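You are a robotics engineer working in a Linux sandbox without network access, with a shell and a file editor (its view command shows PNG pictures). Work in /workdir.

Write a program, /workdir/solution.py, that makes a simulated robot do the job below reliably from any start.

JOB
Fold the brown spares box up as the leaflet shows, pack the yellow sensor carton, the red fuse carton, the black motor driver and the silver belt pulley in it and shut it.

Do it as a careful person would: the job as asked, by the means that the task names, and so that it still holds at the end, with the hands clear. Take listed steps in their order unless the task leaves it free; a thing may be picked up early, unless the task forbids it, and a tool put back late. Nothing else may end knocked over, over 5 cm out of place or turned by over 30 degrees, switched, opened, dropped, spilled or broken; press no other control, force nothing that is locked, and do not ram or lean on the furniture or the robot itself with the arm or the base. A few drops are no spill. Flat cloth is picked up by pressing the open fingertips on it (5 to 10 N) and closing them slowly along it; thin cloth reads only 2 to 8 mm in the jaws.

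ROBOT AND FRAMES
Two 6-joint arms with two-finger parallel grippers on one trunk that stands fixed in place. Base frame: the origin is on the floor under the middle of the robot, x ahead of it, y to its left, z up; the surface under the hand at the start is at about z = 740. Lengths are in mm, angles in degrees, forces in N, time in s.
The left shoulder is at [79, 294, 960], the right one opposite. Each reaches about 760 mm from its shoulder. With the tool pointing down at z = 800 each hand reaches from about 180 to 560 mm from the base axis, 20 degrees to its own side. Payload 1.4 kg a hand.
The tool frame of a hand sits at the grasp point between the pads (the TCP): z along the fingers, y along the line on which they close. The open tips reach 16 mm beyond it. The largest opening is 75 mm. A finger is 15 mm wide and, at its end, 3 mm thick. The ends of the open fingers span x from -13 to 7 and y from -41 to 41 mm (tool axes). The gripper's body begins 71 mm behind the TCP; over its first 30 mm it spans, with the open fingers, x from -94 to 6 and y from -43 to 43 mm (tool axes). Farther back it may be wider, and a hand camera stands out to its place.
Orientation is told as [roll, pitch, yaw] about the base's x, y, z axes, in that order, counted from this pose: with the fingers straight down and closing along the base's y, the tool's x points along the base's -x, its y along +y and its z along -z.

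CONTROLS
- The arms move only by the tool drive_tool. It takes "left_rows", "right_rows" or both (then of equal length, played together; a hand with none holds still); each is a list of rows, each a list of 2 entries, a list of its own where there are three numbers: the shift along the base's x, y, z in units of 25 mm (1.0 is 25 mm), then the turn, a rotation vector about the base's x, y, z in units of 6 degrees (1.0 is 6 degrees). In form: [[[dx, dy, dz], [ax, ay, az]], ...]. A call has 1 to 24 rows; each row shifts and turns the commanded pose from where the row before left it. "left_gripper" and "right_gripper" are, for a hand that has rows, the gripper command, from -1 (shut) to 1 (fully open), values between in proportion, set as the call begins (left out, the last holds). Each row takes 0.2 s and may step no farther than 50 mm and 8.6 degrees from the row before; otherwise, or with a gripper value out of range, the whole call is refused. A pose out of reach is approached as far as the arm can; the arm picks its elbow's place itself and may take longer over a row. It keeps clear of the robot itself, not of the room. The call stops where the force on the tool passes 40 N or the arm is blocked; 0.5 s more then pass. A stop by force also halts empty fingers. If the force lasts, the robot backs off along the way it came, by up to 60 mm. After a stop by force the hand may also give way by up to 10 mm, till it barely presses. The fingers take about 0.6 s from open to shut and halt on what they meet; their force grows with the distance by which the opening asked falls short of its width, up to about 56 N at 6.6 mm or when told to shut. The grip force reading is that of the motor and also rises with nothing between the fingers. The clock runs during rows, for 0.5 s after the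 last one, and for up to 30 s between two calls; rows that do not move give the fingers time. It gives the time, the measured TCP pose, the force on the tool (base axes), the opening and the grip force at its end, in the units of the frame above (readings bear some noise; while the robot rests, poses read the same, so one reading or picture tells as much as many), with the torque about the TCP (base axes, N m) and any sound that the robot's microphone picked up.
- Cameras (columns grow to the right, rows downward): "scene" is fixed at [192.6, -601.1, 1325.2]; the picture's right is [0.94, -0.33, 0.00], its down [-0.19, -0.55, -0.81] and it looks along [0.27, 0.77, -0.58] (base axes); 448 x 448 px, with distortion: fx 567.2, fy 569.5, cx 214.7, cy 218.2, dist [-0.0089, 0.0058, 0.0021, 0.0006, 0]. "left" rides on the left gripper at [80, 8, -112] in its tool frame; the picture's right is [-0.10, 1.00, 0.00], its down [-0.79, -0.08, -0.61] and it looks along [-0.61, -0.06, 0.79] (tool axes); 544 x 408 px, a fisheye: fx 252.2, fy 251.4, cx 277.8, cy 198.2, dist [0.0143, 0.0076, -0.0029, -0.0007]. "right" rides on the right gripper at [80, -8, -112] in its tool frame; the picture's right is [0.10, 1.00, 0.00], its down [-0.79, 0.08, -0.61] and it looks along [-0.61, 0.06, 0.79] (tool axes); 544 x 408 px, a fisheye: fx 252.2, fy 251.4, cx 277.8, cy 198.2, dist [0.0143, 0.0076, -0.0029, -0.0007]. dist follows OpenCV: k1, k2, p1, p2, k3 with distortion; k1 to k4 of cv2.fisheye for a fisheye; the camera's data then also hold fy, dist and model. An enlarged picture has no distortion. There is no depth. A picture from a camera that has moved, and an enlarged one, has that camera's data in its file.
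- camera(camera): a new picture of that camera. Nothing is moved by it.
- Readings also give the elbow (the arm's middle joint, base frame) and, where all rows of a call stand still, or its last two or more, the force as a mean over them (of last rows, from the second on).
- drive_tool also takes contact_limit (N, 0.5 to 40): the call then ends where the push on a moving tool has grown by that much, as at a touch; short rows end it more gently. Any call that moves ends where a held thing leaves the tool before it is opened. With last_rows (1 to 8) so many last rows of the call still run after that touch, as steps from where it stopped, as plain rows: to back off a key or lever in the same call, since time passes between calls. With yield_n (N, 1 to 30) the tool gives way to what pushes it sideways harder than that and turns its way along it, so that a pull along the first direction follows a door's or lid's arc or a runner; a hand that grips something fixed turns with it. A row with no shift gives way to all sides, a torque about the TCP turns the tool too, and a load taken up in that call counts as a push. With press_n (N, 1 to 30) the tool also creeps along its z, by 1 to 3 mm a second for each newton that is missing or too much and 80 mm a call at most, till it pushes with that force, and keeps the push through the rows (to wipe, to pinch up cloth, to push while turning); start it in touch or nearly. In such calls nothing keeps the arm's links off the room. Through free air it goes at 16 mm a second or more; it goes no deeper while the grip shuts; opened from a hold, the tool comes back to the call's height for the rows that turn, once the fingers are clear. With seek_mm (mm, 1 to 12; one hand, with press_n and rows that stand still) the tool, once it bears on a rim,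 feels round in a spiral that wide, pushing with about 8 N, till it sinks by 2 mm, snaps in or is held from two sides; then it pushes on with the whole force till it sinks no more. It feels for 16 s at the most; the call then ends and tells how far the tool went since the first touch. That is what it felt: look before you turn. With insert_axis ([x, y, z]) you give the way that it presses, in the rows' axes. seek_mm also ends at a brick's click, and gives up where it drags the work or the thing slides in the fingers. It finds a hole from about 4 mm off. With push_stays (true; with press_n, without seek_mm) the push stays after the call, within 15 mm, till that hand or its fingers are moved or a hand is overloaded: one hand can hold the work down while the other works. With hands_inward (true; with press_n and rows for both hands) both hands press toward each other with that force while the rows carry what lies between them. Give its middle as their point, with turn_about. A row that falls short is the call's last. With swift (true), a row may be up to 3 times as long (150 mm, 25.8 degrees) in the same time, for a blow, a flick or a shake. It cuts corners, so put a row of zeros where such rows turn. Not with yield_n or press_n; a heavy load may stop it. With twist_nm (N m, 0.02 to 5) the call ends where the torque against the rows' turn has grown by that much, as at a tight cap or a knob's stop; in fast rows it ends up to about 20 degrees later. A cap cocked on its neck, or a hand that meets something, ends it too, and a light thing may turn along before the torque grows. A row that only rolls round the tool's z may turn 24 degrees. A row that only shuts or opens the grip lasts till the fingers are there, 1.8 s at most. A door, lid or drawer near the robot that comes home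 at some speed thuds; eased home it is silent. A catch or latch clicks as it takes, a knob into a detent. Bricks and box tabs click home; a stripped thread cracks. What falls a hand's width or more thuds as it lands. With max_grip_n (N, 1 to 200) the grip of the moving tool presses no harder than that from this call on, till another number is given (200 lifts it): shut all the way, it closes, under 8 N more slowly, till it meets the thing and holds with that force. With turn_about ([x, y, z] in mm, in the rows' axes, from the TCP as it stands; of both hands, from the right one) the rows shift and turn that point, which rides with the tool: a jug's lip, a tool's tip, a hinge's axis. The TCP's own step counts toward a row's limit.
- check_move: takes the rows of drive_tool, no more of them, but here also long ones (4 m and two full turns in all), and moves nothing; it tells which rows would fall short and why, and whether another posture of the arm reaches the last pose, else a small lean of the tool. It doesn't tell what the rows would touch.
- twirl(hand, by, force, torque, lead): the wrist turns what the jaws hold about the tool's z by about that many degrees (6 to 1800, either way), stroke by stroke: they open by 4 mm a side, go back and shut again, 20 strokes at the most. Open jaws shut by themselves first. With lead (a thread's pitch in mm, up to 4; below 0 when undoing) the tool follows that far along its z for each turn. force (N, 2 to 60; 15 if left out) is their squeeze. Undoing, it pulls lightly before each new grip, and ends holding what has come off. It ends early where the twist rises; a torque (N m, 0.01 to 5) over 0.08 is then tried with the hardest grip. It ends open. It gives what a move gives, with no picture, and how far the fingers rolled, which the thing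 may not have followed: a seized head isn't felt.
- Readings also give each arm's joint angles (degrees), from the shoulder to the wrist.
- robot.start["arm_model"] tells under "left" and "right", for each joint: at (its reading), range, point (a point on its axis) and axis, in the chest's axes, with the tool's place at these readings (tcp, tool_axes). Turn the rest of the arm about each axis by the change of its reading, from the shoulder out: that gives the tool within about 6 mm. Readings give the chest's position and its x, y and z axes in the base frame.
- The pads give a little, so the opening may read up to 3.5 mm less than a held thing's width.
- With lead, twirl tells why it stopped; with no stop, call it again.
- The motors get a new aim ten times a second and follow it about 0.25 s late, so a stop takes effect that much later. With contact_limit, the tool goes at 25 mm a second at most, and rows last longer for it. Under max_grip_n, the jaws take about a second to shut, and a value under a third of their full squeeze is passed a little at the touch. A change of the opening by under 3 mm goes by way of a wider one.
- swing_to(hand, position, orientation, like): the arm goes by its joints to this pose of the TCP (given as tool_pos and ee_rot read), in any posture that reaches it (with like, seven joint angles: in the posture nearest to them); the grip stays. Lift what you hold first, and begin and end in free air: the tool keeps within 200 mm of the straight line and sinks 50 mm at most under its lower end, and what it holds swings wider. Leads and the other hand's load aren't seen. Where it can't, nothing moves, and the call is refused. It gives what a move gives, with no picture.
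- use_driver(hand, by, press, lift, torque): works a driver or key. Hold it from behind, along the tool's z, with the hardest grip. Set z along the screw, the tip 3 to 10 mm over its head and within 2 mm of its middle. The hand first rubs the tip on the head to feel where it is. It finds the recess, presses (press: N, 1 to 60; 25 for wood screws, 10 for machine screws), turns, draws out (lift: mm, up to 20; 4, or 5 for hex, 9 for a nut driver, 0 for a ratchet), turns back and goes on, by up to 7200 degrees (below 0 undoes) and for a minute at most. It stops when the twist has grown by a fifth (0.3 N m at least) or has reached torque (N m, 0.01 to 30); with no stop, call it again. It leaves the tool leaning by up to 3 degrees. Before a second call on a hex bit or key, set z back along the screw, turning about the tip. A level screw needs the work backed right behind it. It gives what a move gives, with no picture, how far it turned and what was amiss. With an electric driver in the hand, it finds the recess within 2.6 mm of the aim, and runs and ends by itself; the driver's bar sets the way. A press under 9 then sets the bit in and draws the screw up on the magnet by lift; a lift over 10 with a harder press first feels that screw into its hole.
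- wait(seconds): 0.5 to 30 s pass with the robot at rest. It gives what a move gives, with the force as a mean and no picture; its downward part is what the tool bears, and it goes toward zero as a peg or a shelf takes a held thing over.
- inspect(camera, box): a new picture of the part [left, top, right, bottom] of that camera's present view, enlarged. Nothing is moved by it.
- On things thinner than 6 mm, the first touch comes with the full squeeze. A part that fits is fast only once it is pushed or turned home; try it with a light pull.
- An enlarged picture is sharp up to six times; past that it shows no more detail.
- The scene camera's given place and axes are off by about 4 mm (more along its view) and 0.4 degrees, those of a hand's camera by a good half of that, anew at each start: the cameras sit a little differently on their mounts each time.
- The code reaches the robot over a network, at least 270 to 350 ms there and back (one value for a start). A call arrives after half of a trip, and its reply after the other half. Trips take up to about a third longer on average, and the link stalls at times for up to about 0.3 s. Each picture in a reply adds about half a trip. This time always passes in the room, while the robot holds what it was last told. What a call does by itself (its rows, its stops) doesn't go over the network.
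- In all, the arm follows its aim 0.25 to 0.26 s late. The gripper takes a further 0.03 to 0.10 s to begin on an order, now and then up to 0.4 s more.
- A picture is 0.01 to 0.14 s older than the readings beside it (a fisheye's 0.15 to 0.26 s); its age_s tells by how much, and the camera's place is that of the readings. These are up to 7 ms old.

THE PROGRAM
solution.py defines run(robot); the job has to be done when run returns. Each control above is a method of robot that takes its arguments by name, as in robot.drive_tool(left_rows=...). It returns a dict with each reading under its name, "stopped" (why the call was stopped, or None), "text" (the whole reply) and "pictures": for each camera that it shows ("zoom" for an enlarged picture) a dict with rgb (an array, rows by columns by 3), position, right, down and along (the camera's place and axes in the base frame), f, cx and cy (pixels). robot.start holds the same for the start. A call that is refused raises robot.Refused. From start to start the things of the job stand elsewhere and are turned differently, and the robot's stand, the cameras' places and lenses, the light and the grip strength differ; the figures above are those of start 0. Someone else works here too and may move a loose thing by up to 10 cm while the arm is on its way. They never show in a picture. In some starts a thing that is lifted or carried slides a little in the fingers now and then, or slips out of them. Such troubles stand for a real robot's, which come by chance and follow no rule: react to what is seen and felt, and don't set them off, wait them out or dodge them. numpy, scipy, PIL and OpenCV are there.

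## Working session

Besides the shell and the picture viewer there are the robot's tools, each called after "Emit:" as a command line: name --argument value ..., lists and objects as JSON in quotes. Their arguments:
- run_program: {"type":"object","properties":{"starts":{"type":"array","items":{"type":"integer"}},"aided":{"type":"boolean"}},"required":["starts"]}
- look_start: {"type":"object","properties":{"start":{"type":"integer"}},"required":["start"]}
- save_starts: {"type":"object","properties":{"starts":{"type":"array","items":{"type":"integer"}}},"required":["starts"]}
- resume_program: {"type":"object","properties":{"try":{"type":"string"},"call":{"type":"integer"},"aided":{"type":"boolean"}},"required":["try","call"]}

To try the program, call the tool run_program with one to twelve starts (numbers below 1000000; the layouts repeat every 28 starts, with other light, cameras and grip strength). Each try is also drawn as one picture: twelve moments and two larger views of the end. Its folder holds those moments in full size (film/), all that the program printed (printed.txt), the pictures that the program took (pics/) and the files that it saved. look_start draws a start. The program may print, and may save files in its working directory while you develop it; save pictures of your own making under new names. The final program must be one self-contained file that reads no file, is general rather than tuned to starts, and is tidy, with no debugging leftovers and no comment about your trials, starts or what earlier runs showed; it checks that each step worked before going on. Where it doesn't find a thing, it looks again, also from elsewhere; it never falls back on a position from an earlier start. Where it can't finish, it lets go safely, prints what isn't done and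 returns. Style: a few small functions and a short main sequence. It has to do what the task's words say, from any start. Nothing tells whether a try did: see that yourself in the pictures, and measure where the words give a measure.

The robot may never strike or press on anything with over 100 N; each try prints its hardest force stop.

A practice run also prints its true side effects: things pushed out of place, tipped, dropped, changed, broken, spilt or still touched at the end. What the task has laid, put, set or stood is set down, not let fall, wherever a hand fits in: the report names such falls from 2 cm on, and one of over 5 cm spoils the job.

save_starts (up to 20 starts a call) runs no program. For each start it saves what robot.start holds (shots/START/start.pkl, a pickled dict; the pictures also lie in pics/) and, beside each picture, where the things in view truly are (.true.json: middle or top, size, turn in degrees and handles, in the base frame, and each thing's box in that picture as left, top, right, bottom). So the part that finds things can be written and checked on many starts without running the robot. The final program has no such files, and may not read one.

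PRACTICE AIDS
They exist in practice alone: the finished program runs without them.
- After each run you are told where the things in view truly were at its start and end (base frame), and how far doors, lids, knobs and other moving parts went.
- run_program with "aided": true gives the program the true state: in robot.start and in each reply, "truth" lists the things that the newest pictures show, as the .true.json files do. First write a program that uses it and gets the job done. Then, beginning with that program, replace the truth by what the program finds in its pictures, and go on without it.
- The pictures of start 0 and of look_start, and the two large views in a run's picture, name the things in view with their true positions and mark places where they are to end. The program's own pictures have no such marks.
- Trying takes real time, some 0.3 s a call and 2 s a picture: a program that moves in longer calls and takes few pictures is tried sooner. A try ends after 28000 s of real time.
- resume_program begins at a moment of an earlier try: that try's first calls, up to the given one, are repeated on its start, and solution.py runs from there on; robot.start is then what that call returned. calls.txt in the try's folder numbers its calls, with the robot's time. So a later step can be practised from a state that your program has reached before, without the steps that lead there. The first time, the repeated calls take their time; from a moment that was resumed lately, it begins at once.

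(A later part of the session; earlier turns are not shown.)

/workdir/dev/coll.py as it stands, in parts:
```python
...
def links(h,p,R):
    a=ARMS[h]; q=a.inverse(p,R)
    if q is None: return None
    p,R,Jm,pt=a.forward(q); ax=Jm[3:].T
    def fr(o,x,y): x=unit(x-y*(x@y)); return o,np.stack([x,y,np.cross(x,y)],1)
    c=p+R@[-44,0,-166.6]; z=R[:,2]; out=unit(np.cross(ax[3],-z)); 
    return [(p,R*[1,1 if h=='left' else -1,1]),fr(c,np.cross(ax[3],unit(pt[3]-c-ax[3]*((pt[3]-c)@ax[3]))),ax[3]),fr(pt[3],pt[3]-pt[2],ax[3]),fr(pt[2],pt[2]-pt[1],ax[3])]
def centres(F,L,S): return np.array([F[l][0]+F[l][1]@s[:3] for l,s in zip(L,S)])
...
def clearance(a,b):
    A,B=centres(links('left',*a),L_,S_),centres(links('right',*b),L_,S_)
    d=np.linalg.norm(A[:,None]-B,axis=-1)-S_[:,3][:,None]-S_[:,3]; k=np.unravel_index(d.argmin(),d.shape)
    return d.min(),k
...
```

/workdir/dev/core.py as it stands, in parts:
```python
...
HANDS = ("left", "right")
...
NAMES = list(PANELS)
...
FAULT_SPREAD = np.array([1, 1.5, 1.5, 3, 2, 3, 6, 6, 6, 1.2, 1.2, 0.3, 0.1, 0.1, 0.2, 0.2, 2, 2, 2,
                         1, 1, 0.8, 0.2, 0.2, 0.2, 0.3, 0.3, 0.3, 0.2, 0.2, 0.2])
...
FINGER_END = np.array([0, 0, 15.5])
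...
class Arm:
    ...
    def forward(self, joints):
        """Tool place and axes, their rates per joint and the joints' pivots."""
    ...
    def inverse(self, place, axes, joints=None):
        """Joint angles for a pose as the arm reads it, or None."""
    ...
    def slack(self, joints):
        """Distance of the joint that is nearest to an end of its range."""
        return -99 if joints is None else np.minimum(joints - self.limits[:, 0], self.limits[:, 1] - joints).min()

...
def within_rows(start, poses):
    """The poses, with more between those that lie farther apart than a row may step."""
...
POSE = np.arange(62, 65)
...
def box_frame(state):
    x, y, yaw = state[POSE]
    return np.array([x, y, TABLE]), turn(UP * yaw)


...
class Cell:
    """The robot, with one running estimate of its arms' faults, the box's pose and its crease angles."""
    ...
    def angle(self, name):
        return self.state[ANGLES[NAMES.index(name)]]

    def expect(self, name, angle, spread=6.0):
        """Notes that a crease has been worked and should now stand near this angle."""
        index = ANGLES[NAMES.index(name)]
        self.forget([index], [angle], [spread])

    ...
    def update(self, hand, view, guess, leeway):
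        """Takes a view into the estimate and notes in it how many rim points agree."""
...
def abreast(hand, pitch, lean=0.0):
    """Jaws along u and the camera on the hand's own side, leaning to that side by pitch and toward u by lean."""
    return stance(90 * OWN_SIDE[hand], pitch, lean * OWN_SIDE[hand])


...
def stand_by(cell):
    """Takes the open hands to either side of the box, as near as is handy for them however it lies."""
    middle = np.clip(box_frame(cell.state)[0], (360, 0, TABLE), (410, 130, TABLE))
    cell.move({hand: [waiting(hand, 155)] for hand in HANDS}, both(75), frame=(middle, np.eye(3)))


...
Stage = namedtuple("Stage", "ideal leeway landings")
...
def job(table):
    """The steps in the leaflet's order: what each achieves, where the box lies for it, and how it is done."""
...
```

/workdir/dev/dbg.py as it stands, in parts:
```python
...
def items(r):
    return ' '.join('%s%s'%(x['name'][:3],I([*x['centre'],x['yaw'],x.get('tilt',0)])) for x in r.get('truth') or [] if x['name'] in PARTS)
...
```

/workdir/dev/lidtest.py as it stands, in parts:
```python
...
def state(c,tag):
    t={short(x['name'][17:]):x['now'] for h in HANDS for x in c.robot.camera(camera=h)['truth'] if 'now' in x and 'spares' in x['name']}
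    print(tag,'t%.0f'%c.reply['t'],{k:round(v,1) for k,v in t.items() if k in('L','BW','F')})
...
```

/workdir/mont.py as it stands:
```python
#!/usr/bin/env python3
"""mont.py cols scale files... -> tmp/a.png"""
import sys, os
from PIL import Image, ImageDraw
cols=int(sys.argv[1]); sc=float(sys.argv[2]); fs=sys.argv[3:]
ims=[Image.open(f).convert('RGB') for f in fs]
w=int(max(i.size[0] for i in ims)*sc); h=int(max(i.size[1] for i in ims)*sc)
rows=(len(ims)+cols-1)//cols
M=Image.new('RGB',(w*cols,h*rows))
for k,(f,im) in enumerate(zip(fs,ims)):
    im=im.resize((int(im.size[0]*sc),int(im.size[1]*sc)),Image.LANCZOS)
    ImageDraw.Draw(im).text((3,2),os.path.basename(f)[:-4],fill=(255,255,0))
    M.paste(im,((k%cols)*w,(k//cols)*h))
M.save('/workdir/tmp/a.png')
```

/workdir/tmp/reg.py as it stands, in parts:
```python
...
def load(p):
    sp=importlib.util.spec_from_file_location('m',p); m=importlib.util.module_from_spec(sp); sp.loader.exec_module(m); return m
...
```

```bash
cd /workdir; for s in 19 20 21; do echo == $s; grep -n -B3 -A5 "SHORT" runs/109_start$s/log.txt | cut -c1-700; grep -n "PRINT" runs/109_start$s/log.txt; done; cat dev/coll.py
```

```text
== 19
194-t439 l(0,44,56)e(-2,-8,2) g50 b0.9 WT=73 IW=14 FW=90 FFE=98 NFE=93 FS=86
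195-t441 l(0,47,30)e(-2,-5,3) g32 b1.0 WT=98 IW=31 FFE=93 NS=90 FS=90
196-t443 l(0,66,21)e(-2,-1,2) g25 b1.2 IW=52 NFE=90
197:SHORT call 194 ['right hand out of reach, approached as far as the arm can: row 7 (row 7: the arm would meet the other arm; short by 14.0 mm and 0.0 degrees)']
198-    left q0 (28,37,102,30,99,24) q (28,37,102,31,100,24) pos (406,128,780) F (-3,2,4)
199-    right q0 (38,44,100,12,62,-42) q (38,35,98,18,63,-41) pos (404,35,834) F (1,0,-1)
200-   rows right (340,-37,697)(38,50,104,19,68,-42) (356,-19,712)(38,48,103,16,67,-42) (372,-1,729)(38,46,103,13,66,-41) (386,16,749)(38,44,102,10,65,-41) (399,32,770)(39,42,102,7,64,-41) (403,35,793)(39,39,101,11,64,-41) (404,34,823)(38,36,99,16,63,-41) (403,33,852)(38,33,97,22,63,-41) (405,6,860)(37,31,95,29,67,-44) (406,-19,867)(36,30,94,36,71,-47) (405,-44,874)(35,29,93,42,75,-49) (405,-70,881)(34,28,92,47,79,-51) (405,-95,888)(33,27,91,51,83,-53)
201-TROUBLE a move fell short ['right hand out of reach, approached as far as the arm can: row 7 (row 7: the arm would meet the other arm; short by 14.0 mm and 0.0 degrees)']
202-PRINT Trouble: a move fell short
202:PRINT Trouble: a move fell short
== 20
== 21
333:PRINT Trouble: the near wing does not come up
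import pickle,numpy as np
from core import *
_st=pickle.load(open('/workdir/shots/9/start.pkl','rb')); ARMS={h:Arm(h,_st) for h in HANDS}
def links(h,p,R):
    a=ARMS[h]; q=a.inverse(p,R)
    if q is None: return None
    p,R,Jm,pt=a.forward(q); ax=Jm[3:].T
    def fr(o,x,y): x=unit(x-y*(x@y)); return o,np.stack([x,y,np.cross(x,y)],1)
    c=p+R@[-44,0,-166.6]; z=R[:,2]; out=unit(np.cross(ax[3],-z)); 
    return [(p,R*[1,1 if h=='left' else -1,1]),fr(c,np.cross(ax[3],unit(pt[3]-c-ax[3]*((pt[3]-c)@ax[3]))),ax[3]),fr(pt[3],pt[3]-pt[2],ax[3]),fr(pt[2],pt[2]-pt[1],ax[3])]
def centres(F,L,S): return np.array([F[l][0]+F[l][1]@s[:3] for l,s in zip(L,S)])
try: L_,S_=pickle.load(open('/workdir/dev/spheres.pkl','rb'))
except Exception: pass
def clearance(a,b):
    A,B=centres(links('left',*a),L_,S_),centres(links('right',*b),L_,S_)
    d=np.linalg.norm(A[:,None]-B,axis=-1)-S_[:,3][:,None]-S_[:,3]; k=np.unravel_index(d.argmin(),d.shape)
    return d.min(),k
G=np.array([(6,43,-71,0),(6,-43,-71,0),(-94,43,-71,0),(-94,-43,-71,0),(6,43,-101,0),(6,-43,-101,0),(-94,43,-101,0),(-94,-43,-101,0),(-44,0,-130,30),(-44,0,-160,30),(85,8,-120,18),(0,0,10,7),(-20,0,-30,15)],float)
def plate(a):
    A=a[0]+G[:,:3]@a[1].T
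    return (np.hypot(np.maximum(A[:,0]-155,0),np.maximum(A[:,2]-880,0))+np.minimum(A[:,0]-155,0)*(A[:,2]<880)-G[:,3]).min()
class Dry(Cell):
    """runs the actions without a robot and notes the least clearances"""
    def __init__(s,pose):
        class R: start=_st
        Cell.__init__(s,R); s.state[POSE]=pose; s.notes=[]; s.gaps=dict.fromkeys(HANDS,75)
        for h,y in (('left',200),('right',-140)):
            a=s.arms[h]; a.command=np.array([330,y,880.]),abreast(h,10); a.joints=a.inverse(*a.command); a.goal=*a.command,np.zeros(3)
    def look(s,h,creases=(),leeway=0,shapes=()):
        for n in creases: s.expect(n,(-38 if len(creases)>1 else 25 if s.angle(n)<0 and ('near' in n) else 72) if n.endswith(" ear") else 45 if "wall" in n else 90)
        class V: agreeing=100
        return V
    def gap(s,h): return s.gaps[h]
    def pause(s,*a): pass
    dwell=0
    def zoom(s,*a): pass
    def keep(s,*a): pass
    def snap(s,*a): pass
    def tip(s,h,tip=(0,0,15.5),frame=None):
        p,R,_=s.arms[h].goal; o,F=frame or box_frame(s.state); return (p+R@tip-o)@F
    def miss(s,h,w,frame=None): return np.zeros(3)
    clicks=0
    def move(s,ways,gaps=None,hold=1,frame=None,**kw):
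        frame=frame or box_frame(s.state); P={}; sl=99
        for h in HANDS:
            a=s.arms[h]; p,R=a.command; P[h]=[(p,R)]
            P[h]+=within_rows(a.command,a.commands(ways.get(h,[]),*frame,s.state[FAULTS[h]])); a.command=P[h][-1]
            if len(P[h])>1: sl=min([sl]+[a.slack(a.inverse(*x)) for x in P[h][1::3]])
        n=max(map(len,P.values())); c=[]
        for i in list(range(1,n,2))+[n-1]:
            x=[P[h][min(i,len(P[h])-1)] for h in HANDS]; k=clearance(*x); c.append((k[0],min(map(plate,x)),*k[1]))
        g=[s.arms[h].goal[:2] for h in HANDS]; c=np.array(c)
        k=clearance(*g); k=(k[0],*k[1]) if k[0]<c[:,0].min() else c[c[:,0].argmin(),[0,2,3]]; s.notes.append((k[0],c[:,1].min(),sl,n,k[1],k[2]))
POSES=[(350,70,0),(325,70,0),(395,50,0),(340,50,-10),(340,90,10),(330,130,30)]
def dry(name,f,poses=POSES[:1]+POSES[2:]):
    out=[]
    for p in poses:
        c=Dry(p)
        try: f(c); N=np.array(c.notes); out.append('%3.0f@%d(%d,%d) %3.0f@%d %2.0f'%(N[:,0].min(),N[:,0].argmin(),*N[N[:,0].argmin(),4:],N[:,1].min(),N[:,1].argmin(),N[:,2].min()))
        except Trouble as e: out.append('REACH@%d %s'%(len(c.notes),str(e).split()[1]))
    print('%-22s'%name,' | '.join(out))
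```

```bash
cd /workdir && awk '{printf "%s:%.1f%s ", $1, $2-p, substr($4,1,2); p=$2} ' runs/108_start19/calls.txt | tr ' ' '\n' | sed -n '268,391p' | tr '\n' ' '; echo; grep -n "STEP 6" -A32 runs/109_start19/log.txt | cut -c1-130; grep -n "STEP 5" -A100 runs/109_start21/log.txt | sed -E 's/ (yel|red|bla|sil)\([^)]*\)//g' | cut -c1-130 | head -90
```

```text
268:3.1dr 269:2.8dr 270:2.6dr 271:3.3dr 272:2.4dr 273:0.3ca 274:1.7dr 275:3.3dr 276:5.5dr 277:1.2dr 278:1.3dr 279:1.2dr 280:1.2dr 281:1.1dr 282:1.0dr 283:4.8wa 284:1.9dr 285:2.0dr 286:0.3ca 287:5.9dr 288:2.3dr 289:0.3ca 290:0.5ca 291:4.6dr 292:0.3ca 293:3.1dr 294:0.5ca 295:1.4dr 296:3.0dr 297:3.1dr 298:2.4dr 299:2.9dr 300:1.0dr 301:1.6dr 302:1.6dr 303:3.7dr 304:2.0dr 305:3.1dr 306:3.6dr 307:3.9dr 308:1.3sw 309:1.4sw 310:1.8dr 311:0.3ca 312:0.6ca 313:3.9dr 314:0.3ca 315:0.5ca 316:4.6dr 317:0.3ca 318:3.1dr 319:0.3ca 320:1.5dr 321:3.0dr 322:3.1dr 323:2.4dr 324:2.5dr 325:1.0dr 326:1.7dr 327:1.6dr 328:3.7dr 329:2.0dr 330:2.9dr 331:3.7dr 332:3.8dr 333:1.3sw 334:1.4sw 335:2.3dr 336:0.2ca 337:0.6ca 338:3.9dr 339:0.3ca 340:0.5ca 341:4.6dr 342:0.3ca 343:3.1dr 344:0.4ca 345:1.4dr 346:3.0dr 347:3.0dr 348:2.6dr 349:2.2dr 350:1.0dr 351:1.6dr 352:1.8dr 353:3.7dr 354:2.0dr 355:3.0dr 356:3.7dr 357:3.9dr 358:1.3sw 359:1.4sw 360:1.9dr 361:0.3ca 362:0.5ca 363:4.0dr 364:0.3ca 365:0.5ca 366:4.1dr 367:2.7dr 368:2.4dr 369:2.1dr 370:0.3ca 371:0.5ca 372:4.6dr 373:0.4ca 374:3.1dr 375:0.3ca 376:1.4dr 377:3.0dr 378:3.0dr 379:2.5dr 380:2.2dr 381:1.1dr 382:1.6dr 383:1.6dr 384:3.7dr 385:2.2dr 386:3.1dr 387:3.6dr 388:3.9dr 389:1.3sw 390:1.4sw 391:2.0dr 
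284:STEP 6 far wing up
285-t608 l(0,155,115)e(-2,3,-1) r(0,-155,115)e(-2,1,1) 
286- L58 l 172 (406,96,-1)
287- L59 r 257 (407,95,0) NG=105
288-  W
289-t614 r(139,-205,75)e(0,-8,1) l(-40,-182,75)e(-6,4,1) 
290- L60 l 279 (404,95,0)
291-t617 l(-40,-182,3)e(-8,3,3) b0.9 
292- L61 r 213 (402,94,0)
293-t619 
294-t622 r(139,-205,0)e(-1,-5,-3) b0.8 
295-t625 r(128,-205,-3)e(-1,-2,1) b0.9 
296-t628 r(122,-205,-4)e(4,0,3) b1.0 l(-40,-182,3)e(-8,3,4) b1.0 
297-t631 r(113,-205,25)e(7,0,-5) b1.0 FG=28
298-t633 r(139,-205,75)e(0,0,-7) l(-40,-182,3)e(-8,2,4) b1.0 FG=9
299- L62 r 165 (404,93,0) FG=7
300-t636 
301-t639 r(139,-225,0)e(-1,-1,-3) g40 b0.8 
302-t644 r(77,-225,30)e(-2,0,2) g40 b0.9 l(-40,-182,3)e(-9,3,5) b1.0 FG=99
303-t646 r(68,-225,27)e(-12,-1,-3) g40 b0.6 l(-40,-182,3)e(-9,2,5) b1.0 FG=134
304-t647 r(55,-225,15)e(-5,0,3) g40 b0.9 l(-40,-182,3)e(-9,3,5) b1.0 FG=148
305-t648 r(51,-225,5)e(-5,0,3) g40 b1.0 l(-40,-182,3)e(-10,2,4) b1.0 FG=164
306-t650 r(52,-225,-3)e(-7,0,7) g40 b1.2 l(-40,-182,3)e(-10,4,3) b0.9 FG=172
307-t651 r(53,-225,-8)e(-8,1,11) g40 b1.2 l(-40,-182,3)e(-9,3,3) b0.9 
308-t652 r(53,-225,-7)e(-7,1,11) g40 b1.1 l(-40,-182,3)e(-9,3,3) b0.9 
309-t659 r(66,-225,26)e(9,4,7) g40 FG=106
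310-t661 r(139,-225,75)e(-2,0,-6) g40 l(-40,-182,3)e(-10,2,4) b1.0 FG=103
311- L63 r 223 (403,93,0) FG=99
312-t667 l(0,155,115)e(-7,3,-2) (409,101,742,1,0)
313-  zoom 
314-KEEP k6 call 300
315-STEP 7 flap up
316-t670 l(0,155,115)e(-7,3,-2) r(0,-155,115)e(1,6,-5) 
263:STEP 5 near wing up
264-t563 l(0,155,115)e(-5,1,2) r(0,-155,115)e(1,-2,1) 
265- L54 l 176 (405,47,1) FFE=90 NFE=90
266- L55 r 221 (405,45,0) WT=80
267-  W
268-t568 l(405,80,3)e(-7,3,-2) b0.8 r(406,-245,3)e(-4,-4,-1) b0.8 
269-t571 l(402,135,0)e(-5,4,2) b0.9 r(402,-190,1)e(-2,1,1) b0.9 (406,96,741,1,0)
270-t573 l(402,135,75)e(-2,2,0) r(402,-190,76)e(-1,0,-1) 
271-t575 l(0,155,115)e(-3,4,1) r(0,-155,115)e(1,1,6) 
272- L56 l 154 (405,94,0)
273- L57 r 224 (404,94,0) WT=77
274-  W
275-t580 r(-139,-205,75)e(0,-4,2) l(40,-170,75)e(-6,4,1) 
276- L58 l 169 (400,92,0)
277-t584 l(40,-170,3)e(-7,2,4) b0.9 
278- L59 r 181 (400,95,0)
279-t586 
280-t589 r(-139,-205,0)e(-5,-6,-2) b0.6 
281-t591 r(-128,-205,-2)e(-4,-5,2) b1.2 
282-t594 r(-122,-205,-3)e(-2,-5,1) b0.9 l(40,-170,3)e(-6,0,4) b0.9 
283-t597 r(-113,-205,26)e(68,22,10) b0.1 
284-t599 r(-139,-205,75)e(0,0,2) l(40,-170,3)e(-6,1,6) b1.0 
285- L60 r 191 (401,96,0)
286-t601 
287-t604 r(-139,-205,0)e(-6,-5,-1) b0.7 
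288-t607 r(-128,-205,-1)e(-3,-5,0) b0.9 
289-t610 r(-122,-205,-2)e(-3,-5,1) b0.9 l(40,-170,3)e(-5,-1,5) b0.9 
290-t613 r(-113,-205,26)e(84,27,15) b0.0 (406,98,742,1,0)
291-t615 r(-139,-205,75)e(2,0,1) l(40,-170,3)e(-7,0,6) b1.0 
292- L61 r 187 (402,96,0)
293-t617 
294-t620 r(-139,-205,0)e(-7,-7,-2) b0.6 
295-t623 r(-128,-205,-2)e(-6,-4,0) b1.0 
296-t625 r(-122,-205,-3)e(-2,-3,1) b0.9 l(40,-170,3)e(-5,0,5) b1.0 
297-t628 r(-113,-205,26)e(70,22,13) b0.0 
298-t631 r(-139,-205,75)e(-1,-1,2) l(40,-170,3)e(-6,0,7) b1.0 
299- L62 r 190 (402,97,0)
300-t632 
301-t635 r(-139,-205,0)e(-5,-5,-1) b0.7 
302-t638 r(-128,-205,-1)e(-4,-3,0) b1.0 
303-t641 r(-122,-205,-2)e(-3,-4,0) b0.9 l(40,-170,3)e(-7,1,3) b0.9 (408,98,742,1,0)
304-t644 r(-113,-205,27)e(80,28,14) b0.0 
305-t646 r(-139,-205,75)e(1,0,0) l(40,-170,3)e(-7,0,7) b1.0 
306- L63 r 186 (403,97,0)
307-t648 
308-t651 r(-139,-205,0)e(-6,-5,-1) b0.6 
309-t654 r(-128,-205,-1)e(-3,-3,0) b1.0 
310-t656 r(-122,-205,-2)e(-3,-4,1) b1.0 l(40,-170,3)e(-6,1,5) b0.9 
311-t659 r(-113,-205,26)e(74,26,14) b-0.0 
312-t662 r(-139,-205,75)e(0,0,1) l(40,-170,3)e(-7,0,6) b1.0 
313- L64 r 190 (403,98,0)
314-t663 
315-t666 r(-139,-205,0)e(-5,-5,-2) b0.6 
316-t669 r(-128,-205,-2)e(-3,-2,0) b0.9 
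317-t672 r(-122,-205,-3)e(-3,-4,1) b0.9 l(40,-170,3)e(-7,1,3) b0.9 
318-t675 r(-113,-205,26)e(-2,-3,-1) b0.9 NG=38
319-t678 r(-139,-205,75)e(-1,-1,-1) l(40,-170,3)e(-7,1,6) b1.0 NG=15
320- L65 r 186 (403,98,0) NG=14
321-t680 
322-t683 r(-139,-225,0)e(-5,-3,0) g40 b0.9 
323-t688 r(-77,-225,29)e(-6,-2,0) g40 b1.1 l(40,-170,3)e(-7,0,5) b0.9 NG=89
324-t690 r(-75,-225,29)e(12,-1,2) g40 b0.7 l(40,-170,3)e(-7,0,5) b0.9 NG=120
325-t691 r(-60,-225,22)e(13,0,0) g40 b0.0 l(40,-170,3)e(-7,-1,6) b1.0 NG=61
326-t692 r(-52,-225,10)e(4,0,-1) g40 b0.1 l(40,-170,3)e(-7,1,6) b1.0 
327-t693 r(-51,-225,-3)e(-1,-1,4) g40 b2.6 l(40,-170,3)e(-5,1,6) b1.0 
328-t694 r(-53,-225,-9)e(1,-1,10) g40 b2.5 l(40,-170,3)e(-6,1,6) b1.0 
329-t696 r(-53,-225,-9)e(0,-1,10) g40 b1.6 l(40,-170,3)e(-6,1,6) b1.0 
330-t702 r(-66,-225,26)e(2,0,-1) g40 
331-t704 r(-139,-225,75)e(0,-2,0) g40 l(40,-170,3)e(-6,1,6) b1.0 NG=55
332- L66 r 101 (405,96,0) NG=56
333-PRINT Trouble: the near wing does not come up
334-t706 l(446,-55,11)e(-1,-2,6) (407,100,742,0,0)
335-t708 r(266,-129,92)e(0,0,0) g40 
336-t710 (407,102,742,0,0)
337-t713 l(446,-55,108)e(-7,1,-5) g14 (405,104,742,0,0)
338-t715 r(266,-129,122)e(-1,-1,0) g54 
339-t719 l(310,320,130)e(-2,1,3) g14 
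340-t722 r(310,-320,130)e(1,0,0) g54 
341-t728 
342- L67 l 286 (401,104,0)
343- L68 r 322 (401,101,0)
344-t732 l(0,155,115)e(2,1,-2) r(0,-155,115)e(0,3,-4) 
345- L69 l 168 (403,103,0)
346- L70 r 250 (401,103,0)
347-  W
348-t738 r(-139,-205,75)e(-2,0,-3) l(40,-170,75)e(2,-1,1) 
349- L71 l 155 (399,101,0)
350-t741 l(40,-170,3)e(1,-2,4) b0.9 
351- L72 r 168 (400,102,0)
352-t743 
```

View /workdir/runs/108_start19/film.png

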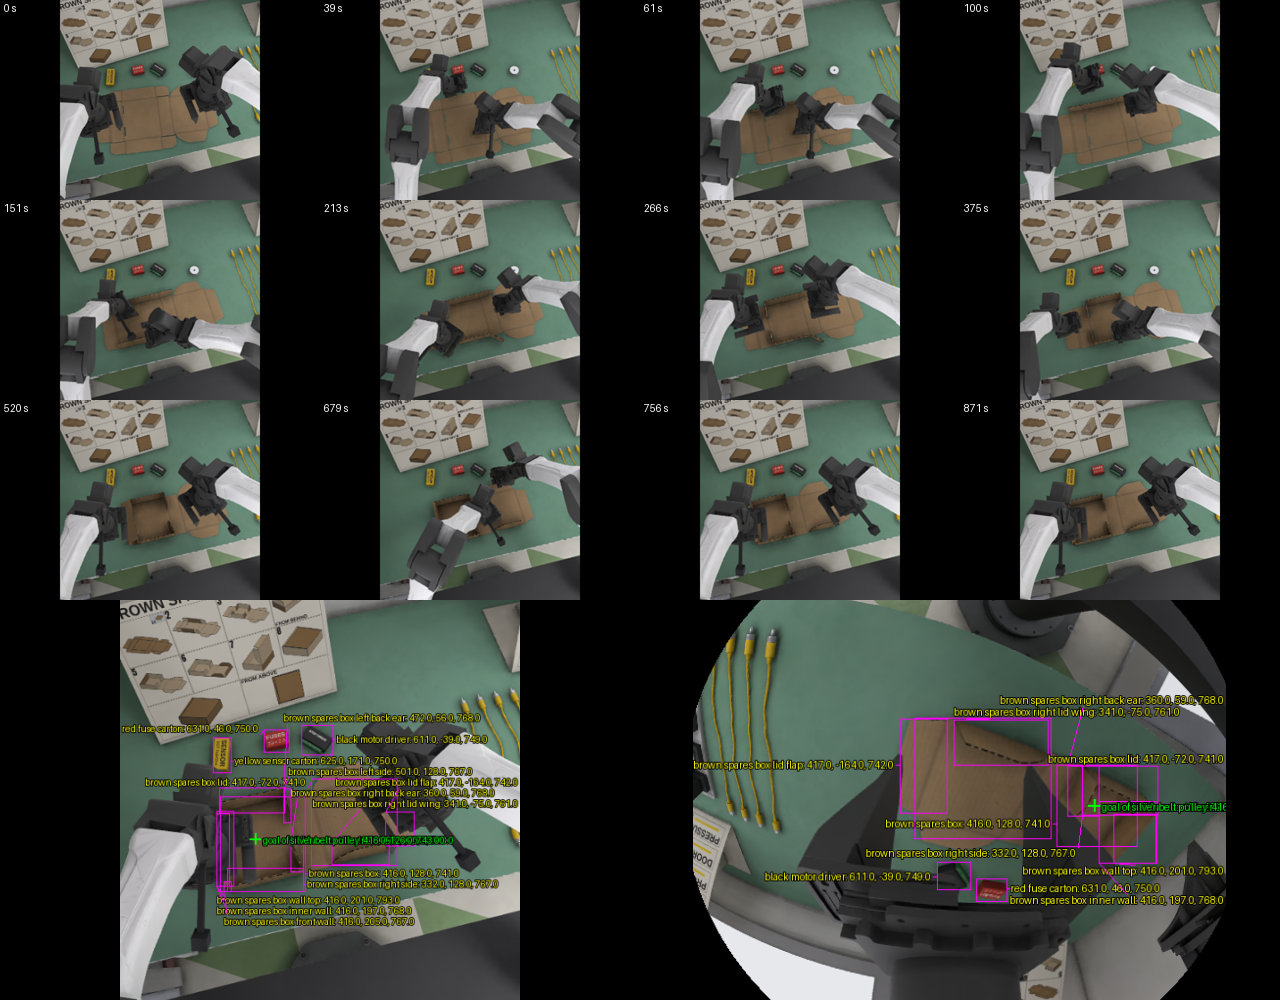

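```bash
cd /workdir && cat tmp/reg.py; ls runs/*/k7.pkl | wc -l; cat src/f_parts.py | sed -n '150,420p'
```

```text
"""replays a fake robot through both versions and compares every call"""
import sys,pickle,importlib.util,numpy as np
def load(p):
    sp=importlib.util.spec_from_file_location('m',p); m=importlib.util.module_from_spec(sp); sp.loader.exec_module(m); return m
def record(m):
    st=pickle.load(open('/workdir/shots/9/start.pkl','rb')); calls=[]
    class R:
        start=st
        class Refused(Exception): pass
    class V: agreeing=100
    class C(m.Cell):
        def __init__(s):
            m.Cell.__init__(s,R); s.state[m.POSE]=(390,60,1); s.gaps=dict.fromkeys(m.HANDS,75)
            for h,y in (('left',200),('right',-140)):
                a=s.arms[h]; a.command=np.array([330,y,880.]),m.abreast(h,10); a.joints=a.inverse(*a.command); a.goal=*a.command,np.zeros(3)
        def look(s,h,creases=(),leeway=1,shapes=()):
            calls.append(('look',h,list(creases),leeway,len(shapes)))
            for n in creases: s.expect(n,(-38 if len(creases)>1 else 25 if s.angle(n)<0 and ('near' in n) else 72) if n.endswith(" ear") else 45 if "wall" in n else 90)
            if shapes: s.expect('front wall',90)
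            return V
        def joints(s,h): return s.arms[h].joints if s.arms[h].joints is not None else m.Cell.joints(s,h)
        def gap(s,h): return max(s.gaps[h],30)
        def pause(s,t): calls.append(('pause',t))
        def swing(s,*a): calls.append(('swing',repr(a)))
        def reading(s,h): return s.arms[h].forward(s.joints(h))[:2]
        def drive(s,paths,gaps,hold,options):
            s.gaps.update(gaps)
            calls.append(('drive',sorted((h,np.round([np.r_[p,R.ravel()] for p,R in w],4).tolist()) for h,w in paths.items()),sorted(gaps.items()),hold,sorted(options.items())))
            for h,w in paths.items():
                if w: s.arms[h].command=w[-1]
            return {}
    c=C(); t=m.Table.__new__(m.Table); t.parts={n:np.array([520.,200-100*k,20*k]) for k,n in enumerate(m.PARTS)}; t.packed=set()
    t.room=t.to_fixtures=np.full(m.GRID.shape[:2],70,'f4'); known=dict(t.parts)
    def watch(views):
        for n in m.PARTS: known[n]=t.parts.setdefault(n,known[n])
    t.watch=watch
    def go(name,f):
        try: f()
        except m.Trouble as e: calls.append(('trouble',name,str(e))); print('  trouble',name,e)
    go('slide',lambda:(m.stand_by(c),m.slide(c,t,np.array([375,65,0.]))))
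    go('park',lambda:m.park(c,t,'red fuse carton',m.covered(m.laid(m.block(400,300),(375,65,0)))))
    for name,stage,f,*a in m.job(t):
        go(name,lambda:(m.stand_by(c),calls.append(('pose',stage and m.work_pose(c,t,stage).tolist())),f(c,*a)))
    go('let go',lambda:m.let_go(c))
    return calls
a,b=record(load('tmp/core_before.py')),record(load('dev/core.py'))
print(len(a),len(b))
for k,(x,y) in enumerate(zip(a,b)):
    if x!=y: print('DIFF at',k,str(x)[:300],'\n',str(y)[:300]); break
else: print('same')
16
    def find(self, cell, name):
        """A part's pose; if it is not known, the hands look for it from one place after another."""
        for hand, way in LOOKOUTS:
            if name not in self.parts:
                self.watch([look_from(cell, hand, way)])
        if name not in self.parts:
            raise Trouble(f"the {name} is not to be seen")
        return self.parts[name]

    def find_all(self, cell):
        for name in PARTS:
            self.find(cell, name)

    def footprint(self, name):
        return laid(block(*PARTS[name].size), self.parts[name])

    def taken(self, but=None):
        """The grid's cells on which parts lie."""
        masks = [covered(self.footprint(name)) for name in self.parts if name != but]
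        return sum(masks, np.zeros(GRID.shape[:2], "u1"))


# ---------------------------------------------------------------------------- moving the parts

GRIP = np.array([-2, 0, 8.0])   # of the tool, where it holds a part
CARRYING_HEIGHT = WALL + 34
SLIDE = 14                      # by which a part may have slid down in the fingers


class Grasp(namedtuple("Grasp", "hand azimuth pitch roll")):
    """How a hand stands to a part: the camera toward azimuth, along the part's length."""

    def over(self, pose, height, force=0, pace=30):
        return Way((*pose[:2], height), stance(*self[1:]), GRIP, -force * UP, pace)

    def descent(self, pose):
        return [self.over(pose, 32, pace=14), self.over(pose, 14, pace=6), self.over(pose, 8, 3, 3)]

    def reaches(self, cell, pose):
        return all(cell.reaches(self.hand, self.over(pose, height)) for height in (CARRYING_HEIGHT, 8))

    def for_laying(self, cell, pose):
        """The like hold that lays the part along a pose; None if out of reach."""
        pitches = sorted(range(-4, 29, 4), key=lambda pitch: abs(pitch - self.pitch))
        grasps = [Grasp(self.hand, 180 + pose[2], pitch, 0) for pitch in pitches]
        return next((grasp for grasp in grasps if grasp.reaches(cell, pose)), None)


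def grasp_for(cell, name, pose, hands):
    """The handiest grasp across a part's width that one of the hands can reach, best with some to spare; or None."""
    if is_round(name):
        azimuths = [(azimuth, 0) for azimuth in range(100, 261, 20)]
    else:
        azimuths = [((pose[2] + half + skew) % 360, abs(skew)) for half in (0, 180) for skew in (0, 10, -10)]
    choices = [(skew + 1.5 * abs(roll) + abs(pitch - 16) / 2 + abs(azimuth - 180) / 15 - pose[1] * OWN_SIDE[hand] / 40,
                Grasp(hand, azimuth, pitch, roll)) for hand in hands for azimuth, skew in azimuths
               for pitch in (-10, 3, 16, 26, 35, 44) for roll in (0, 8, -8, 15, -15)]
    return next((grasp for spare in (18, 0) for _, grasp in sorted(choices)
                 if grasp.reaches(cell, pose + spare * U) and grasp.reaches(cell, pose - spare / 2 * U)), None)


def holds_part(cell, hand):
    return 14 < cell.gap(hand) < 66


def go_over(cell, table, name, hands):
    """Takes a hand over a part, and follows it till it is seen to have stayed there; returns the grasp for it."""
    hand = aim = None
    for _ in range(7):
        lost = name not in table.parts
        pose = table.find(cell, name)
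        grasp = grasp_for(cell, name, pose, hands)
        if grasp is None:
            raise Trouble(f"the {name} lies out of reach")
        stayed = grasp.hand == hand and np.abs(np.r_[pose[:2], grasp.azimuth] - aim).max() < 25
        hand, aim = grasp.hand, np.r_[pose[:2], grasp.azimuth]
        if lost or not stayed:
            ways = [Way((400, 170 * OWN_SIDE[hand], 110), stance(180, 15)), grasp.over(pose, CARRYING_HEIGHT)]
            cell.travel({hand: ways, OTHER[hand]: [aside(OTHER[hand])]}, {hand: 75}, hold=2)
        if stayed:
            return grasp
        del table.parts[name]
        table.watch([cell.look(hand, leeway=3)])
    raise Trouble(f"the {name} is not found under the hand")


def pick_up(cell, table, name, hands=HANDS):
    """Takes a last look at a part from close by, grips it and lifts it a little; returns the grasp."""
    for _ in range(4):
        grasp = go_over(cell, table, name, hands)
        hand, first = grasp.hand, table.parts[name]
        opening = min(PARTS[name].size[1] + (15 if is_inside(cell, table, name, 95) else 28), 75)
        above, close_by = grasp.over(first, CARRYING_HEIGHT), grasp.over(first, 44, pace=12)
        cell.travel({hand: [above, close_by]}, {hand: opening}, hold=2)
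        table.watch([cell.look(hand, leeway=3)])
        pose = table.parts[name] + cell.miss(hand, close_by, BASE_FRAME) * [0.75, 0.75, 0]
        if np.linalg.norm((pose - first)[:2]) < 30:
            cell.travel({hand: [grasp.over(pose, 40, pace=6), *grasp.descent(pose)]})
        if cell.tip(hand, GRIP)[2] < 20:
            cell.travel({hand: [grasp.over(pose, 8, 1)]}, {hand: 0}, hold=6, max_grip_n=28)
            cell.travel({hand: [grasp.over(pose, 32, pace=8)]})
            if holds_part(cell, hand):
                cell.carried = grasp, pose
                table.packed.discard(name)
                del table.parts[name]
                return grasp
        cell.travel({hand: [grasp.over(first, 44), above]}, {hand: opening}, max_grip_n=200)
    raise Trouble(f"the {name} does not come up")


def carry(cell, grasp, pose, height):
    """Takes the held part over a pose; returns the grasp there."""
    hand, laying = grasp.hand, grasp.for_laying(cell, pose)
    if laying is None:
        raise Trouble(f"the {hand} hand cannot lay its part down")
    here = cell.arms[hand].goal[0] + cell.arms[hand].goal[1] @ GRIP
    cell.travel({hand: [grasp.over(here, height, pace=20), laying.over(pose, height)]}, hold=2)
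    if not holds_part(cell, hand):
        cell.carried = None
    return laying


def set_down(cell, laying, pose, slid=SLIDE):
    """Lowers the held part until it stands at a pose and lets go; returns False if it slips out or meets something."""
    hand = laying.hand
    above = laying.over(pose, cell.tip(hand, GRIP)[2])
    cell.travel({hand: [above, *laying.descent(pose), laying.over(pose, 7, 5)]}, hold=2)
    height = cell.tip(hand, GRIP)[2]
    down = bool(cell.carried) and height < 24 + slid
    if down:
        cell.travel({hand: [laying.over(pose, height, 0.5)]}, hold=0)
        cell.carried = None
        cell.move({}, {hand: cell.gap(hand) + 10}, hold=4)
    clear = laying.over(pose, max(35, height + 10), pace=8)
    cell.travel({hand: [clear, laying.over(pose, CARRYING_HEIGHT, pace=15)]}, hold=0)
    return down


def look_below(cell, table, hand):
    cell.move({}, {hand: 75}, hold=3, max_grip_n=200)
    table.watch([cell.look(hand, leeway=3)])


def slot_pose(cell, name, spread):
    """Where a part goes in the box, if it is to lie farther from the others by spread."""
    slot = PARTS[name].slot + np.sign(PARTS[name].slot) * spread
    return np.r_[laid([*slot, 0], cell.state[POSE])[:2], cell.state[POSE][2]]


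def is_inside(cell, table, name, bounds):
    """Whether a part is known to lie within bounds about the box's middle."""
    if name not in table.parts:
        return False
    origin, frame = box_frame(cell.state)
    corners = (laid(PARTS[name].shape, table.parts[name]) - origin) @ frame
    return (np.abs(corners[:, :2]) < bounds).all()


def pack(cell, table, name):
    """Lays a part in the box, and lays it anew if it fell in or is in the way of the wings or the flap."""
    for tries in range(6):
        well_laid = name in table.packed and is_inside(cell, table, name, (69, 60))
        if well_laid or tries > 2 and is_inside(cell, table, name, (88, 80)):
            return
        grasp = pick_up(cell, table, name)
        for spread, slid in (0, 0), (4, SLIDE), (9, SLIDE):
            grasp = carry(cell, grasp, slot_pose(cell, name, spread), CARRYING_HEIGHT)
            cell.look(grasp.hand, leeway=4)
            if cell.carried and set_down(cell, grasp, slot_pose(cell, name, spread), slid):
                table.parts[name] = slot_pose(cell, name, spread)
                table.packed.add(name)
            if not cell.carried:
                break
        else:
            raise Trouble(f"the {name} does not go into the box")
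        look_below(cell, table, grasp.hand)
    raise Trouble(f"the {name} does not stay in the box")


def check_packing(cell, table):
    table.watch([look_from(cell, "left", Way((*cell.state[POSE][:2], 100), stance(180, 18)))])
    for name in PARTS:
        pack(cell, table, name)


def parking_spot(cell, table, name, grasp, zone):
    """The nearest pose off the zone where a part can be laid from a grasp, or None."""
    radius = np.hypot(*PARTS[name].size) / 2
    free = np.minimum(table.room, distances(zone | table.taken(but=name)) - 12) > radius + 16
    spots = GRID[::4, ::4][free[::4, ::4]] * [1, 1, 0]
    reach = np.linalg.norm((spots - cell.arms[grasp.hand].pivots[0])[:, :2], axis=1)
    spots = spots[(reach < 540) & (spots[:, 0] > 300)]
    spots = spots[np.argsort(np.linalg.norm((spots - table.parts[name])[:, :2], axis=1) + 0.5 * spots[:, 0])]
    return next((spot for spot in spots if grasp.for_laying(cell, spot)), None)


def park(cell, table, name, zone):
    """Lays a part down off the zone; returns False if no hand can."""
    table.find_all(cell)
    grasps = [grasp_for(cell, name, table.parts[name], hands) for hands in (HANDS, ["left"], ["right"])]
    for grasp in filter(None, grasps):
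        spot = parking_spot(cell, table, name, grasp, zone)
        if spot is not None:
            grasp = pick_up(cell, table, name, [grasp.hand])
            laying = carry(cell, grasp, spot, CARRYING_HEIGHT if cell.angle("far side") > 20 else 56)
            if cell.carried and set_down(cell, laying, spot):
                table.parts[name] = spot
            if cell.carried:
                table.room = np.minimum(table.room, distances(covered(laid(disc(40), spot))))
                raise Trouble(f"the {name} meets something")
            look_below(cell, table, grasp.hand)
            table.find(cell, name)
            return True
    return False
```

```bash
cd /workdir && cat > dev/mc.py <<'E'
"""dry runs of the folding steps with drawn poses and faults; gives the commanded pose pairs"""
import sys,pickle,glob,numpy as np
sys.path.insert(0,'/workdir/dev')
import core as m
from core import *
st=pickle.load(open('/workdir/shots/9/start.pkl','rb'))
KNOWN=[pickle.load(open(f,'rb'))['state'][:62] for f in sorted(glob.glob('/workdir/runs/*/k7.pkl'))]
KNOWN=[k for k in KNOWN if len(k)==62]
class R:
    start=st
    class Refused(Exception): pass
class Vw: agreeing=100
class C(Cell):
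    def __init__(s,faults):
        Cell.__init__(s,R); s.state[:62]=faults; s.gaps=dict.fromkeys(HANDS,75); s.rec=[]; s.tag=''; s.k=0
        for h,y in (('left',200),('right',-140)):
            a=s.arms[h]; a.command=np.array([330,y,880.]),abreast(h,10); a.joints=a.inverse(*a.command); a.goal=*a.command,np.zeros(3)
    def look(s,h,creases=(),leeway=1,shapes=()):
        for n in creases: s.expect(n,(-38 if len(creases)>1 else 25 if s.angle(n)<0 and ('near' in n) else 72) if n.endswith(" ear") else 23 if n=='back wall' else 45 if "wall" in n else 90)
        if shapes: s.expect('front wall',90)
        return Vw
    def joints(s,h): return s.arms[h].joints if s.arms[h].joints is not None else Cell.joints(s,h)
    def gap(s,h): return max(s.gaps[h],30)
    def pause(s,t): pass
    def reading(s,h): return s.arms[h].forward(s.joints(h))[:2]
    def tip(s,h,tip=FINGER_END,frame=None):
        p,Q,_=s.arms[h].goal; o,F=frame or box_frame(s.state); return (p+Q@tip-o)@F
    def drive(s,paths,gaps,hold,options):
        s.gaps.update(gaps); s.k+=1
        f=sys._getframe(2); f=f.f_back if f.f_code.co_name=='travel' else f
        P={h:[s.arms[h].command]+within_rows(s.arms[h].command,paths.get(h,[])) for h in HANDS}; n=max(map(len,P.values()))
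        for i in range(1,n): s.rec.append((s.tag,'%s:%d'%(f.f_code.co_name,f.f_lineno),i,[P[h][min(i,len(P[h])-1)] for h in HANDS],[P[h][min(i,len(P[h])-1)] if h in paths else s.reading(h) for h in HANDS],s.state[POSE].copy()))
        for h in HANDS: s.arms[h].command=P[h][-1]
        return {}
def sample(seed,steps=range(14),pose=None,faults=None,wide=1.6):
    rng=np.random.default_rng(seed)
    if faults is None: faults=KNOWN[rng.integers(len(KNOWN))]+rng.normal(size=62)*np.r_[FAULT_SPREAD,FAULT_SPREAD]*0.3
    c=C(faults); bad=[]
    for k,(name,stage,f,*a) in enumerate(job(None)):
        if 8<=k<=12 or k not in steps: continue
        stage=stage or Stage((398,45,0),(12,15,3),[])
        c.state[POSE]=pose if pose is not None else stage.ideal+rng.uniform(-wide,wide,3)*[1,1,.6]*stage.leeway+rng.uniform(-5,5,3)*[1,1,0]; c.tag=name
        if k==13:
            for n in NAMES: c.expect(n,0 if n in('lid','back wall') else 90)
        try: stand_by(c); f(c,*a)
        except Trouble as e: bad.append((name,c.state[POSE].round(),str(e)))
    return c.rec,bad
E
cat > tmp/t.py <<'E'
import sys,time; sys.path.insert(0,'dev')
from mc import *
import coll
np.set_printoptions(precision=1,suppress=True,linewidth=200)
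print(len(KNOWN))
f=pickle.load(open('runs/109_start19/k5.pkl','rb'))['state'][:62]
t=time.time()
out=[]
for steps,pose in ([4],(408,55,0)),([6],(416,128,0)),([6],(404,95,0)):
    rec,bad=sample(0,steps,pose,f); print(bad,time.time()-t); d={}
    for tag,where,i,cmd,meas,_ in rec:
        d.setdefault(where,[]).append((coll.clearance(*cmd)[0],coll.clearance(*meas)[0],min(map(coll.plate,cmd)),min(coll.ARMS[h].slack(coll.ARMS[h].inverse(*x)) for h,x in zip(HANDS,cmd))))
    print(*['%s %s'%(k,np.min(v,0).round()) for k,v in d.items()],sep=' | '); out.append(rec)
pickle.dump(out,open('tmp/recs.pkl','wb'))
print(coll.ARMS['right'].limits)
E
python3 tmp/t.py
```

```text
16
[] 0.7651190757751465
stand_by:726 [136. 136. 173.  30.] | fold_up:895 [ 71.  71. 137.  33.] | fold_up:897 [130. 127. 137.  53.] | land:798 [175. 129. 121.  57.] | land_close:807 [163. 118. 124.  62.] | pry:818 [106. 106. 126.  61.] | pry:825 [ 74.  44. 138.  50.] | pry:826 [101. 101. 133.  52.] | lead:886 [ 67.  67. 129.  57.] | lead:889 [101. 101. 137.  50.] | roll_over:1032 [193. 140. 128.  54.] | roll_over:1033 [ 95.  50. 121.  60.] | roll_over:1035 [ 68.  34. 123.  63.] | pinch_roll:1046 [ 52.  20. 127.  57.] | pinch_roll:1047 [  6.  13. 129.  35.] | pinch_roll:1049 [ 52.  51. 129.  35.] | pinch_roll:1050 [ 65.  66. 134.  35.] | pinch_roll:1051 [ 86.  86. 130.  35.] | pinch_roll:1052 [ 49.  43. 120.  35.] | pinch_roll:1053 [ 48.  41. 124.  35.] | roll_front:1091 [ 78.  72. 134.  35.] | front_stands:1069 [ 47.  47. 150.  35.] | press_roll:1061 [ 35.  33. 151.  26.] | press_roll:1062 [ 28.  27. 194.  32.] | press_roll:1063 [ 29.  27. 198.  27.]
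[] 3.089280605316162
stand_by:726 [131. 131. 164.  28.] | fold_up:895 [ 37.  37. 117.  26.] | fold_up:897 [29. 26. 72. 26.] | land:798 [59. 21. 72. 19.] | land_close:807 [49. 12. 72. 32.] | pry:818 [ 9.  9. 82. 41.] | pry:825 [ 12.   7. 104.  43.] | pry:826 [27. 27. 72. 26.] | lead:886 [47. 47. 80. 23.] | flatten:861 [45. 45. 69. 44.] | flatten:866 [42. 17. 69. 51.] | lead:889 [69. 69. 72. 28.] | raise_wing:1112 [40. 37. 82. 28.]
[] 4.481951951980591
stand_by:726 [131. 131. 166.  30.] | fold_up:895 [ 42.  42. 106.  29.] | fold_up:897 [33. 30. 63. 36.] | land:798 [61. 21. 63. 16.] | land_close:807 [51. 13. 63. 41.] | pry:818 [12. 12. 70. 49.] | pry:825 [16.  8. 92. 48.] | pry:826 [26. 26. 63. 35.] | lead:886 [53. 53. 68. 20.] | flatten:861 [40. 40. 59. 36.] | flatten:866 [39. 13. 59. 42.] | lead:889 [74. 74. 63. 27.] | raise_wing:1112 [42. 39. 71. 30.]
[[-148.  173.]
 [ -88.  118.]
 [  33.  175.]
 [ -88.   88.]
 [   2.  178.]
 [-118.  118.]]
```

```bash
cd /workdir && cat > tmp/mcs.py <<'E'
import sys,time,os; os.environ['OPENBLAS_NUM_THREADS']='1'; sys.path.insert(0,'dev')
from mc import *
import coll
from multiprocessing import Pool
np.set_printoptions(precision=1,suppress=True,linewidth=200)
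steps=eval(sys.argv[1]); N=int(sys.argv[2])
def one(seed):
    rec,bad=sample(seed,steps); d={}; cache={}
    def cen(h,x):
        k=(h,x[0].tobytes())
        if k not in cache: cache[k]=coll.centres(coll.links(h,*x),coll.L_,coll.S_)
        return cache[k]
    def cl(p):
        D=np.linalg.norm(cen('left',p[0])[:,None]-cen('right',p[1]),axis=-1)-coll.S_[:,3][:,None]-coll.S_[:,3]; return (D.min(),*np.unravel_index(D.argmin(),D.shape))
    for tag,where,i,cmd,meas,_ in rec:
        d.setdefault((tag[:10],where),[]).append((cl(cmd),cl(meas),min(map(coll.plate,cmd))))
    return {k:[min(x[j] for x in v) for j in range(3)] for k,v in d.items()},bad
with Pool(2) as p: res=p.map(one,range(N))
keys=list(dict.fromkeys(k for d,_ in res for k in d))
for k in keys:
    v=[d[k] for d,_ in res if k in d]; a,b,c=[sorted(x[j] for x in v) for j in range(3)]
    if a[0][0]<22 or b[0][0]<8 or c[0]<18: print(*k,'cmd %.0f/%.0f (%d,%d) meas %.0f/%.0f (%d,%d) plate %.0f/%.0f'%(a[0][0],a[len(a)//2][0],*a[0][1:],b[0][0],b[len(b)//2][0],*b[0][1:],c[0],c[len(c)//2]))
print([b for _,x in res for b in x])
E
python3 - <<'E'
import pickle,numpy as np
L,S=pickle.load(open('/workdir/dev/spheres.pkl','rb'))
for k,(l,s) in enumerate(zip(L,S)): print(k,l,s.round(),end=' | ')
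E
time python3 tmp/mcs.py "range(14)" 20
```

```text
0 0 [ 3. -2.  9.  3.] | 1 0 [ -8.   3. -11.   5.] | 2 0 [-32.  11. -36.   9.] | 3 0 [-35.   6. -58.   7.] | 4 0 [-16.  28. -85.   8.] | 5 0 [ -0. -37. -76.   4.] | 6 0 [-97.  18. -76.   6.] | 7 0 [-91. -41. -77.   6.] | 8 0 [-55.  26. -85.   7.] | 9 0 [-52. -47. -80.   5.] | 10 0 [ -26.  -21. -112.    8.] | 11 0 [ -51.  -25. -138.    9.] | 12 0 [ -68.   -9. -151.    6.] | 13 0 [  87.    1. -119.   14.] | 14 0 [  48.    6. -122.    7.] | 15 0 [  14.   -1. -127.    4.] | 16 0 [ -90.   -9. -106.    7.] | 17 1 [ 12. -28.   3.   7.] | 18 1 [38. 20. 21. 10.] | 19 1 [78. 14. -8. 18.] | 20 1 [-39.  25.  29.   7.] | 21 1 [ 78. -10. -12.  21.] | 22 1 [83. -0. 29. 16.] | 23 1 [ 37. -33.  46.   8.] | 24 1 [ 45.  -1. -36.   8.] | 25 2 [12. 38. -8. 12.] | 26 2 [  6. -37. -10.  15.] | 27 2 [-37. -10. -19.  23.] | 28 2 [-101.    8.   13.   20.] | 29 2 [-137.   -8.   36.   30.] | 30 2 [-180.   -1.   45.   40.] | 31 2 [-240.   -0.   30.   50.] | 32 3 [ 0. -0. -0. 50.] | 33 3 [-70.   0.   0.  45.] | far side w fold_up:895 cmd 20/41 (7,6) meas 20/41 (7,6) plate 77/90
far side w fold_up:897 cmd 36/56 (7,21) meas 38/58 (7,21) plate 17/32
far side w land:798 cmd 65/85 (7,21) meas 28/46 (7,7) plate 17/32
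far side w land_close:807 cmd 58/76 (7,21) meas 19/40 (7,7) plate 17/32
far side w pry:825 cmd 9/28 (7,19) meas -7/17 (7,7) plate 44/65
far side w pry:826 cmd 19/36 (7,19) meas 19/36 (7,19) plate 17/32
far side w flatten:861 cmd 38/57 (7,19) meas 38/57 (7,19) plate 13/28
far side w flatten:866 cmd 37/57 (7,19) meas 7/27 (7,9) plate 13/28
far side w lead:889 cmd 70/86 (7,22) meas 70/86 (7,22) plate 17/32
near side  land:798 cmd 45/57 (13,2) meas 33/48 (13,6) plate 10/20
near side  pry:825 cmd 30/40 (26,6) meas -7/8 (13,1) plate 89/101
near side  lead:886 cmd 54/69 (13,2) meas 54/69 (13,2) plate 16/29
front wall pinch_roll:1046 cmd 38/56 (9,19) meas 7/18 (9,6) plate 88/109
front wall pinch_roll:1047 cmd -1/13 (23,6) meas 3/16 (11,6) plate 90/112
front wall press_roll:1061 cmd 15/32 (21,6) meas 16/32 (21,6) plate 119/136
front wall press_roll:1062 cmd 16/33 (21,6) meas 13/32 (21,6) plate 154/175
front wall press_roll:1063 cmd 14/32 (21,6) meas 16/31 (21,6) plate 161/178
near wing  pry:825 cmd 30/40 (26,6) meas -10/0 (13,6) plate 110/134
near wing  flatten:866 cmd 57/67 (13,7) meas -2/14 (13,6) plate 121/147
far wing u land_close:807 cmd 51/62 (21,7) meas 7/27 (7,7) plate 33/57
far wing u pry:818 cmd 14/27 (21,7) meas 14/27 (21,7) plate 41/63
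far wing u pry:825 cmd 15/28 (21,7) meas -3/8 (9,7) plate 56/84
far wing u flatten:866 cmd 35/50 (21,7) meas 5/23 (9,7) plate 29/54
flap up pry:825 cmd 7/23 (22,9) meas -2/16 (21,19) plate 68/94
lid shut press_lid:1578 cmd 17/38 (9,9) meas 17/38 (9,9) plate 113/132
[]
real	2m9.334s
user	3m48.213s
sys	0m0.097s
```

```bash
cd /workdir && ls runs/108_start21/pics | grep png | sed -n '20,40p' | tr '\n' ' '; sed -n '76,100p' runs/108_start21/calls.txt | tr '\n' ' '; ls runs/108_start21/film; ./mont.py 2 1 runs/108_start21/pics/0{80,87}_left.png runs/108_start21/pics/09[89]*.png
```

```text
072_left.png 085_left.png 087_left.png 088_right.png 095_left.png 096_right.png 098_right.png 101_left.png 109_left.png 122_left.png 123_right.png 125_left.png 126_right.png 133_left.png 134_right.png 136_right.png 138_left.png 146_left.png 163_left.png 167_left.png 168_right.png 76 152.4 s camera 77 157.0 s drive_tool 78 157.2 s camera 79 160.2 s drive_tool 80 160.5 s camera 81 161.9 s drive_tool 82 164.9 s drive_tool 83 167.9 s drive_tool 84 170.3 s drive_tool 85 173.6 s drive_tool 86 176.0 s drive_tool 87 176.2 s camera 88 177.9 s drive_tool 89 181.2 s drive_tool 90 182.6 s drive_tool 91 184.0 s drive_tool 92 186.0 s drive_tool 93 189.3 s drive_tool 94 192.8 s drive_tool 95 194.4 s swing_to 96 195.8 s swing_to 97 197.6 s drive_tool 98 197.8 s camera 99 198.3 s camera 100 202.2 s drive_tool 00_0s.png
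01_41s.png
02_87s.png
03_133s.png
04_193s.png
05_272s.png
06_376s.png
07_528s.png
08_728s.png
09_851s.png
10_998s.png
11_1130s.pngTraceback (most recent call last):
  File "/workdir/./mont.py", line 6, in <module>
    ims=[Image.open(f).convert('RGB') for f in fs]
         ~~~~~~~~~~^^^
    fp = builtins.open(filename, "rb")
FileNotFoundError: [Errno 2] No such file or directory: 'runs/108_start21/pics/080_left.png'
```

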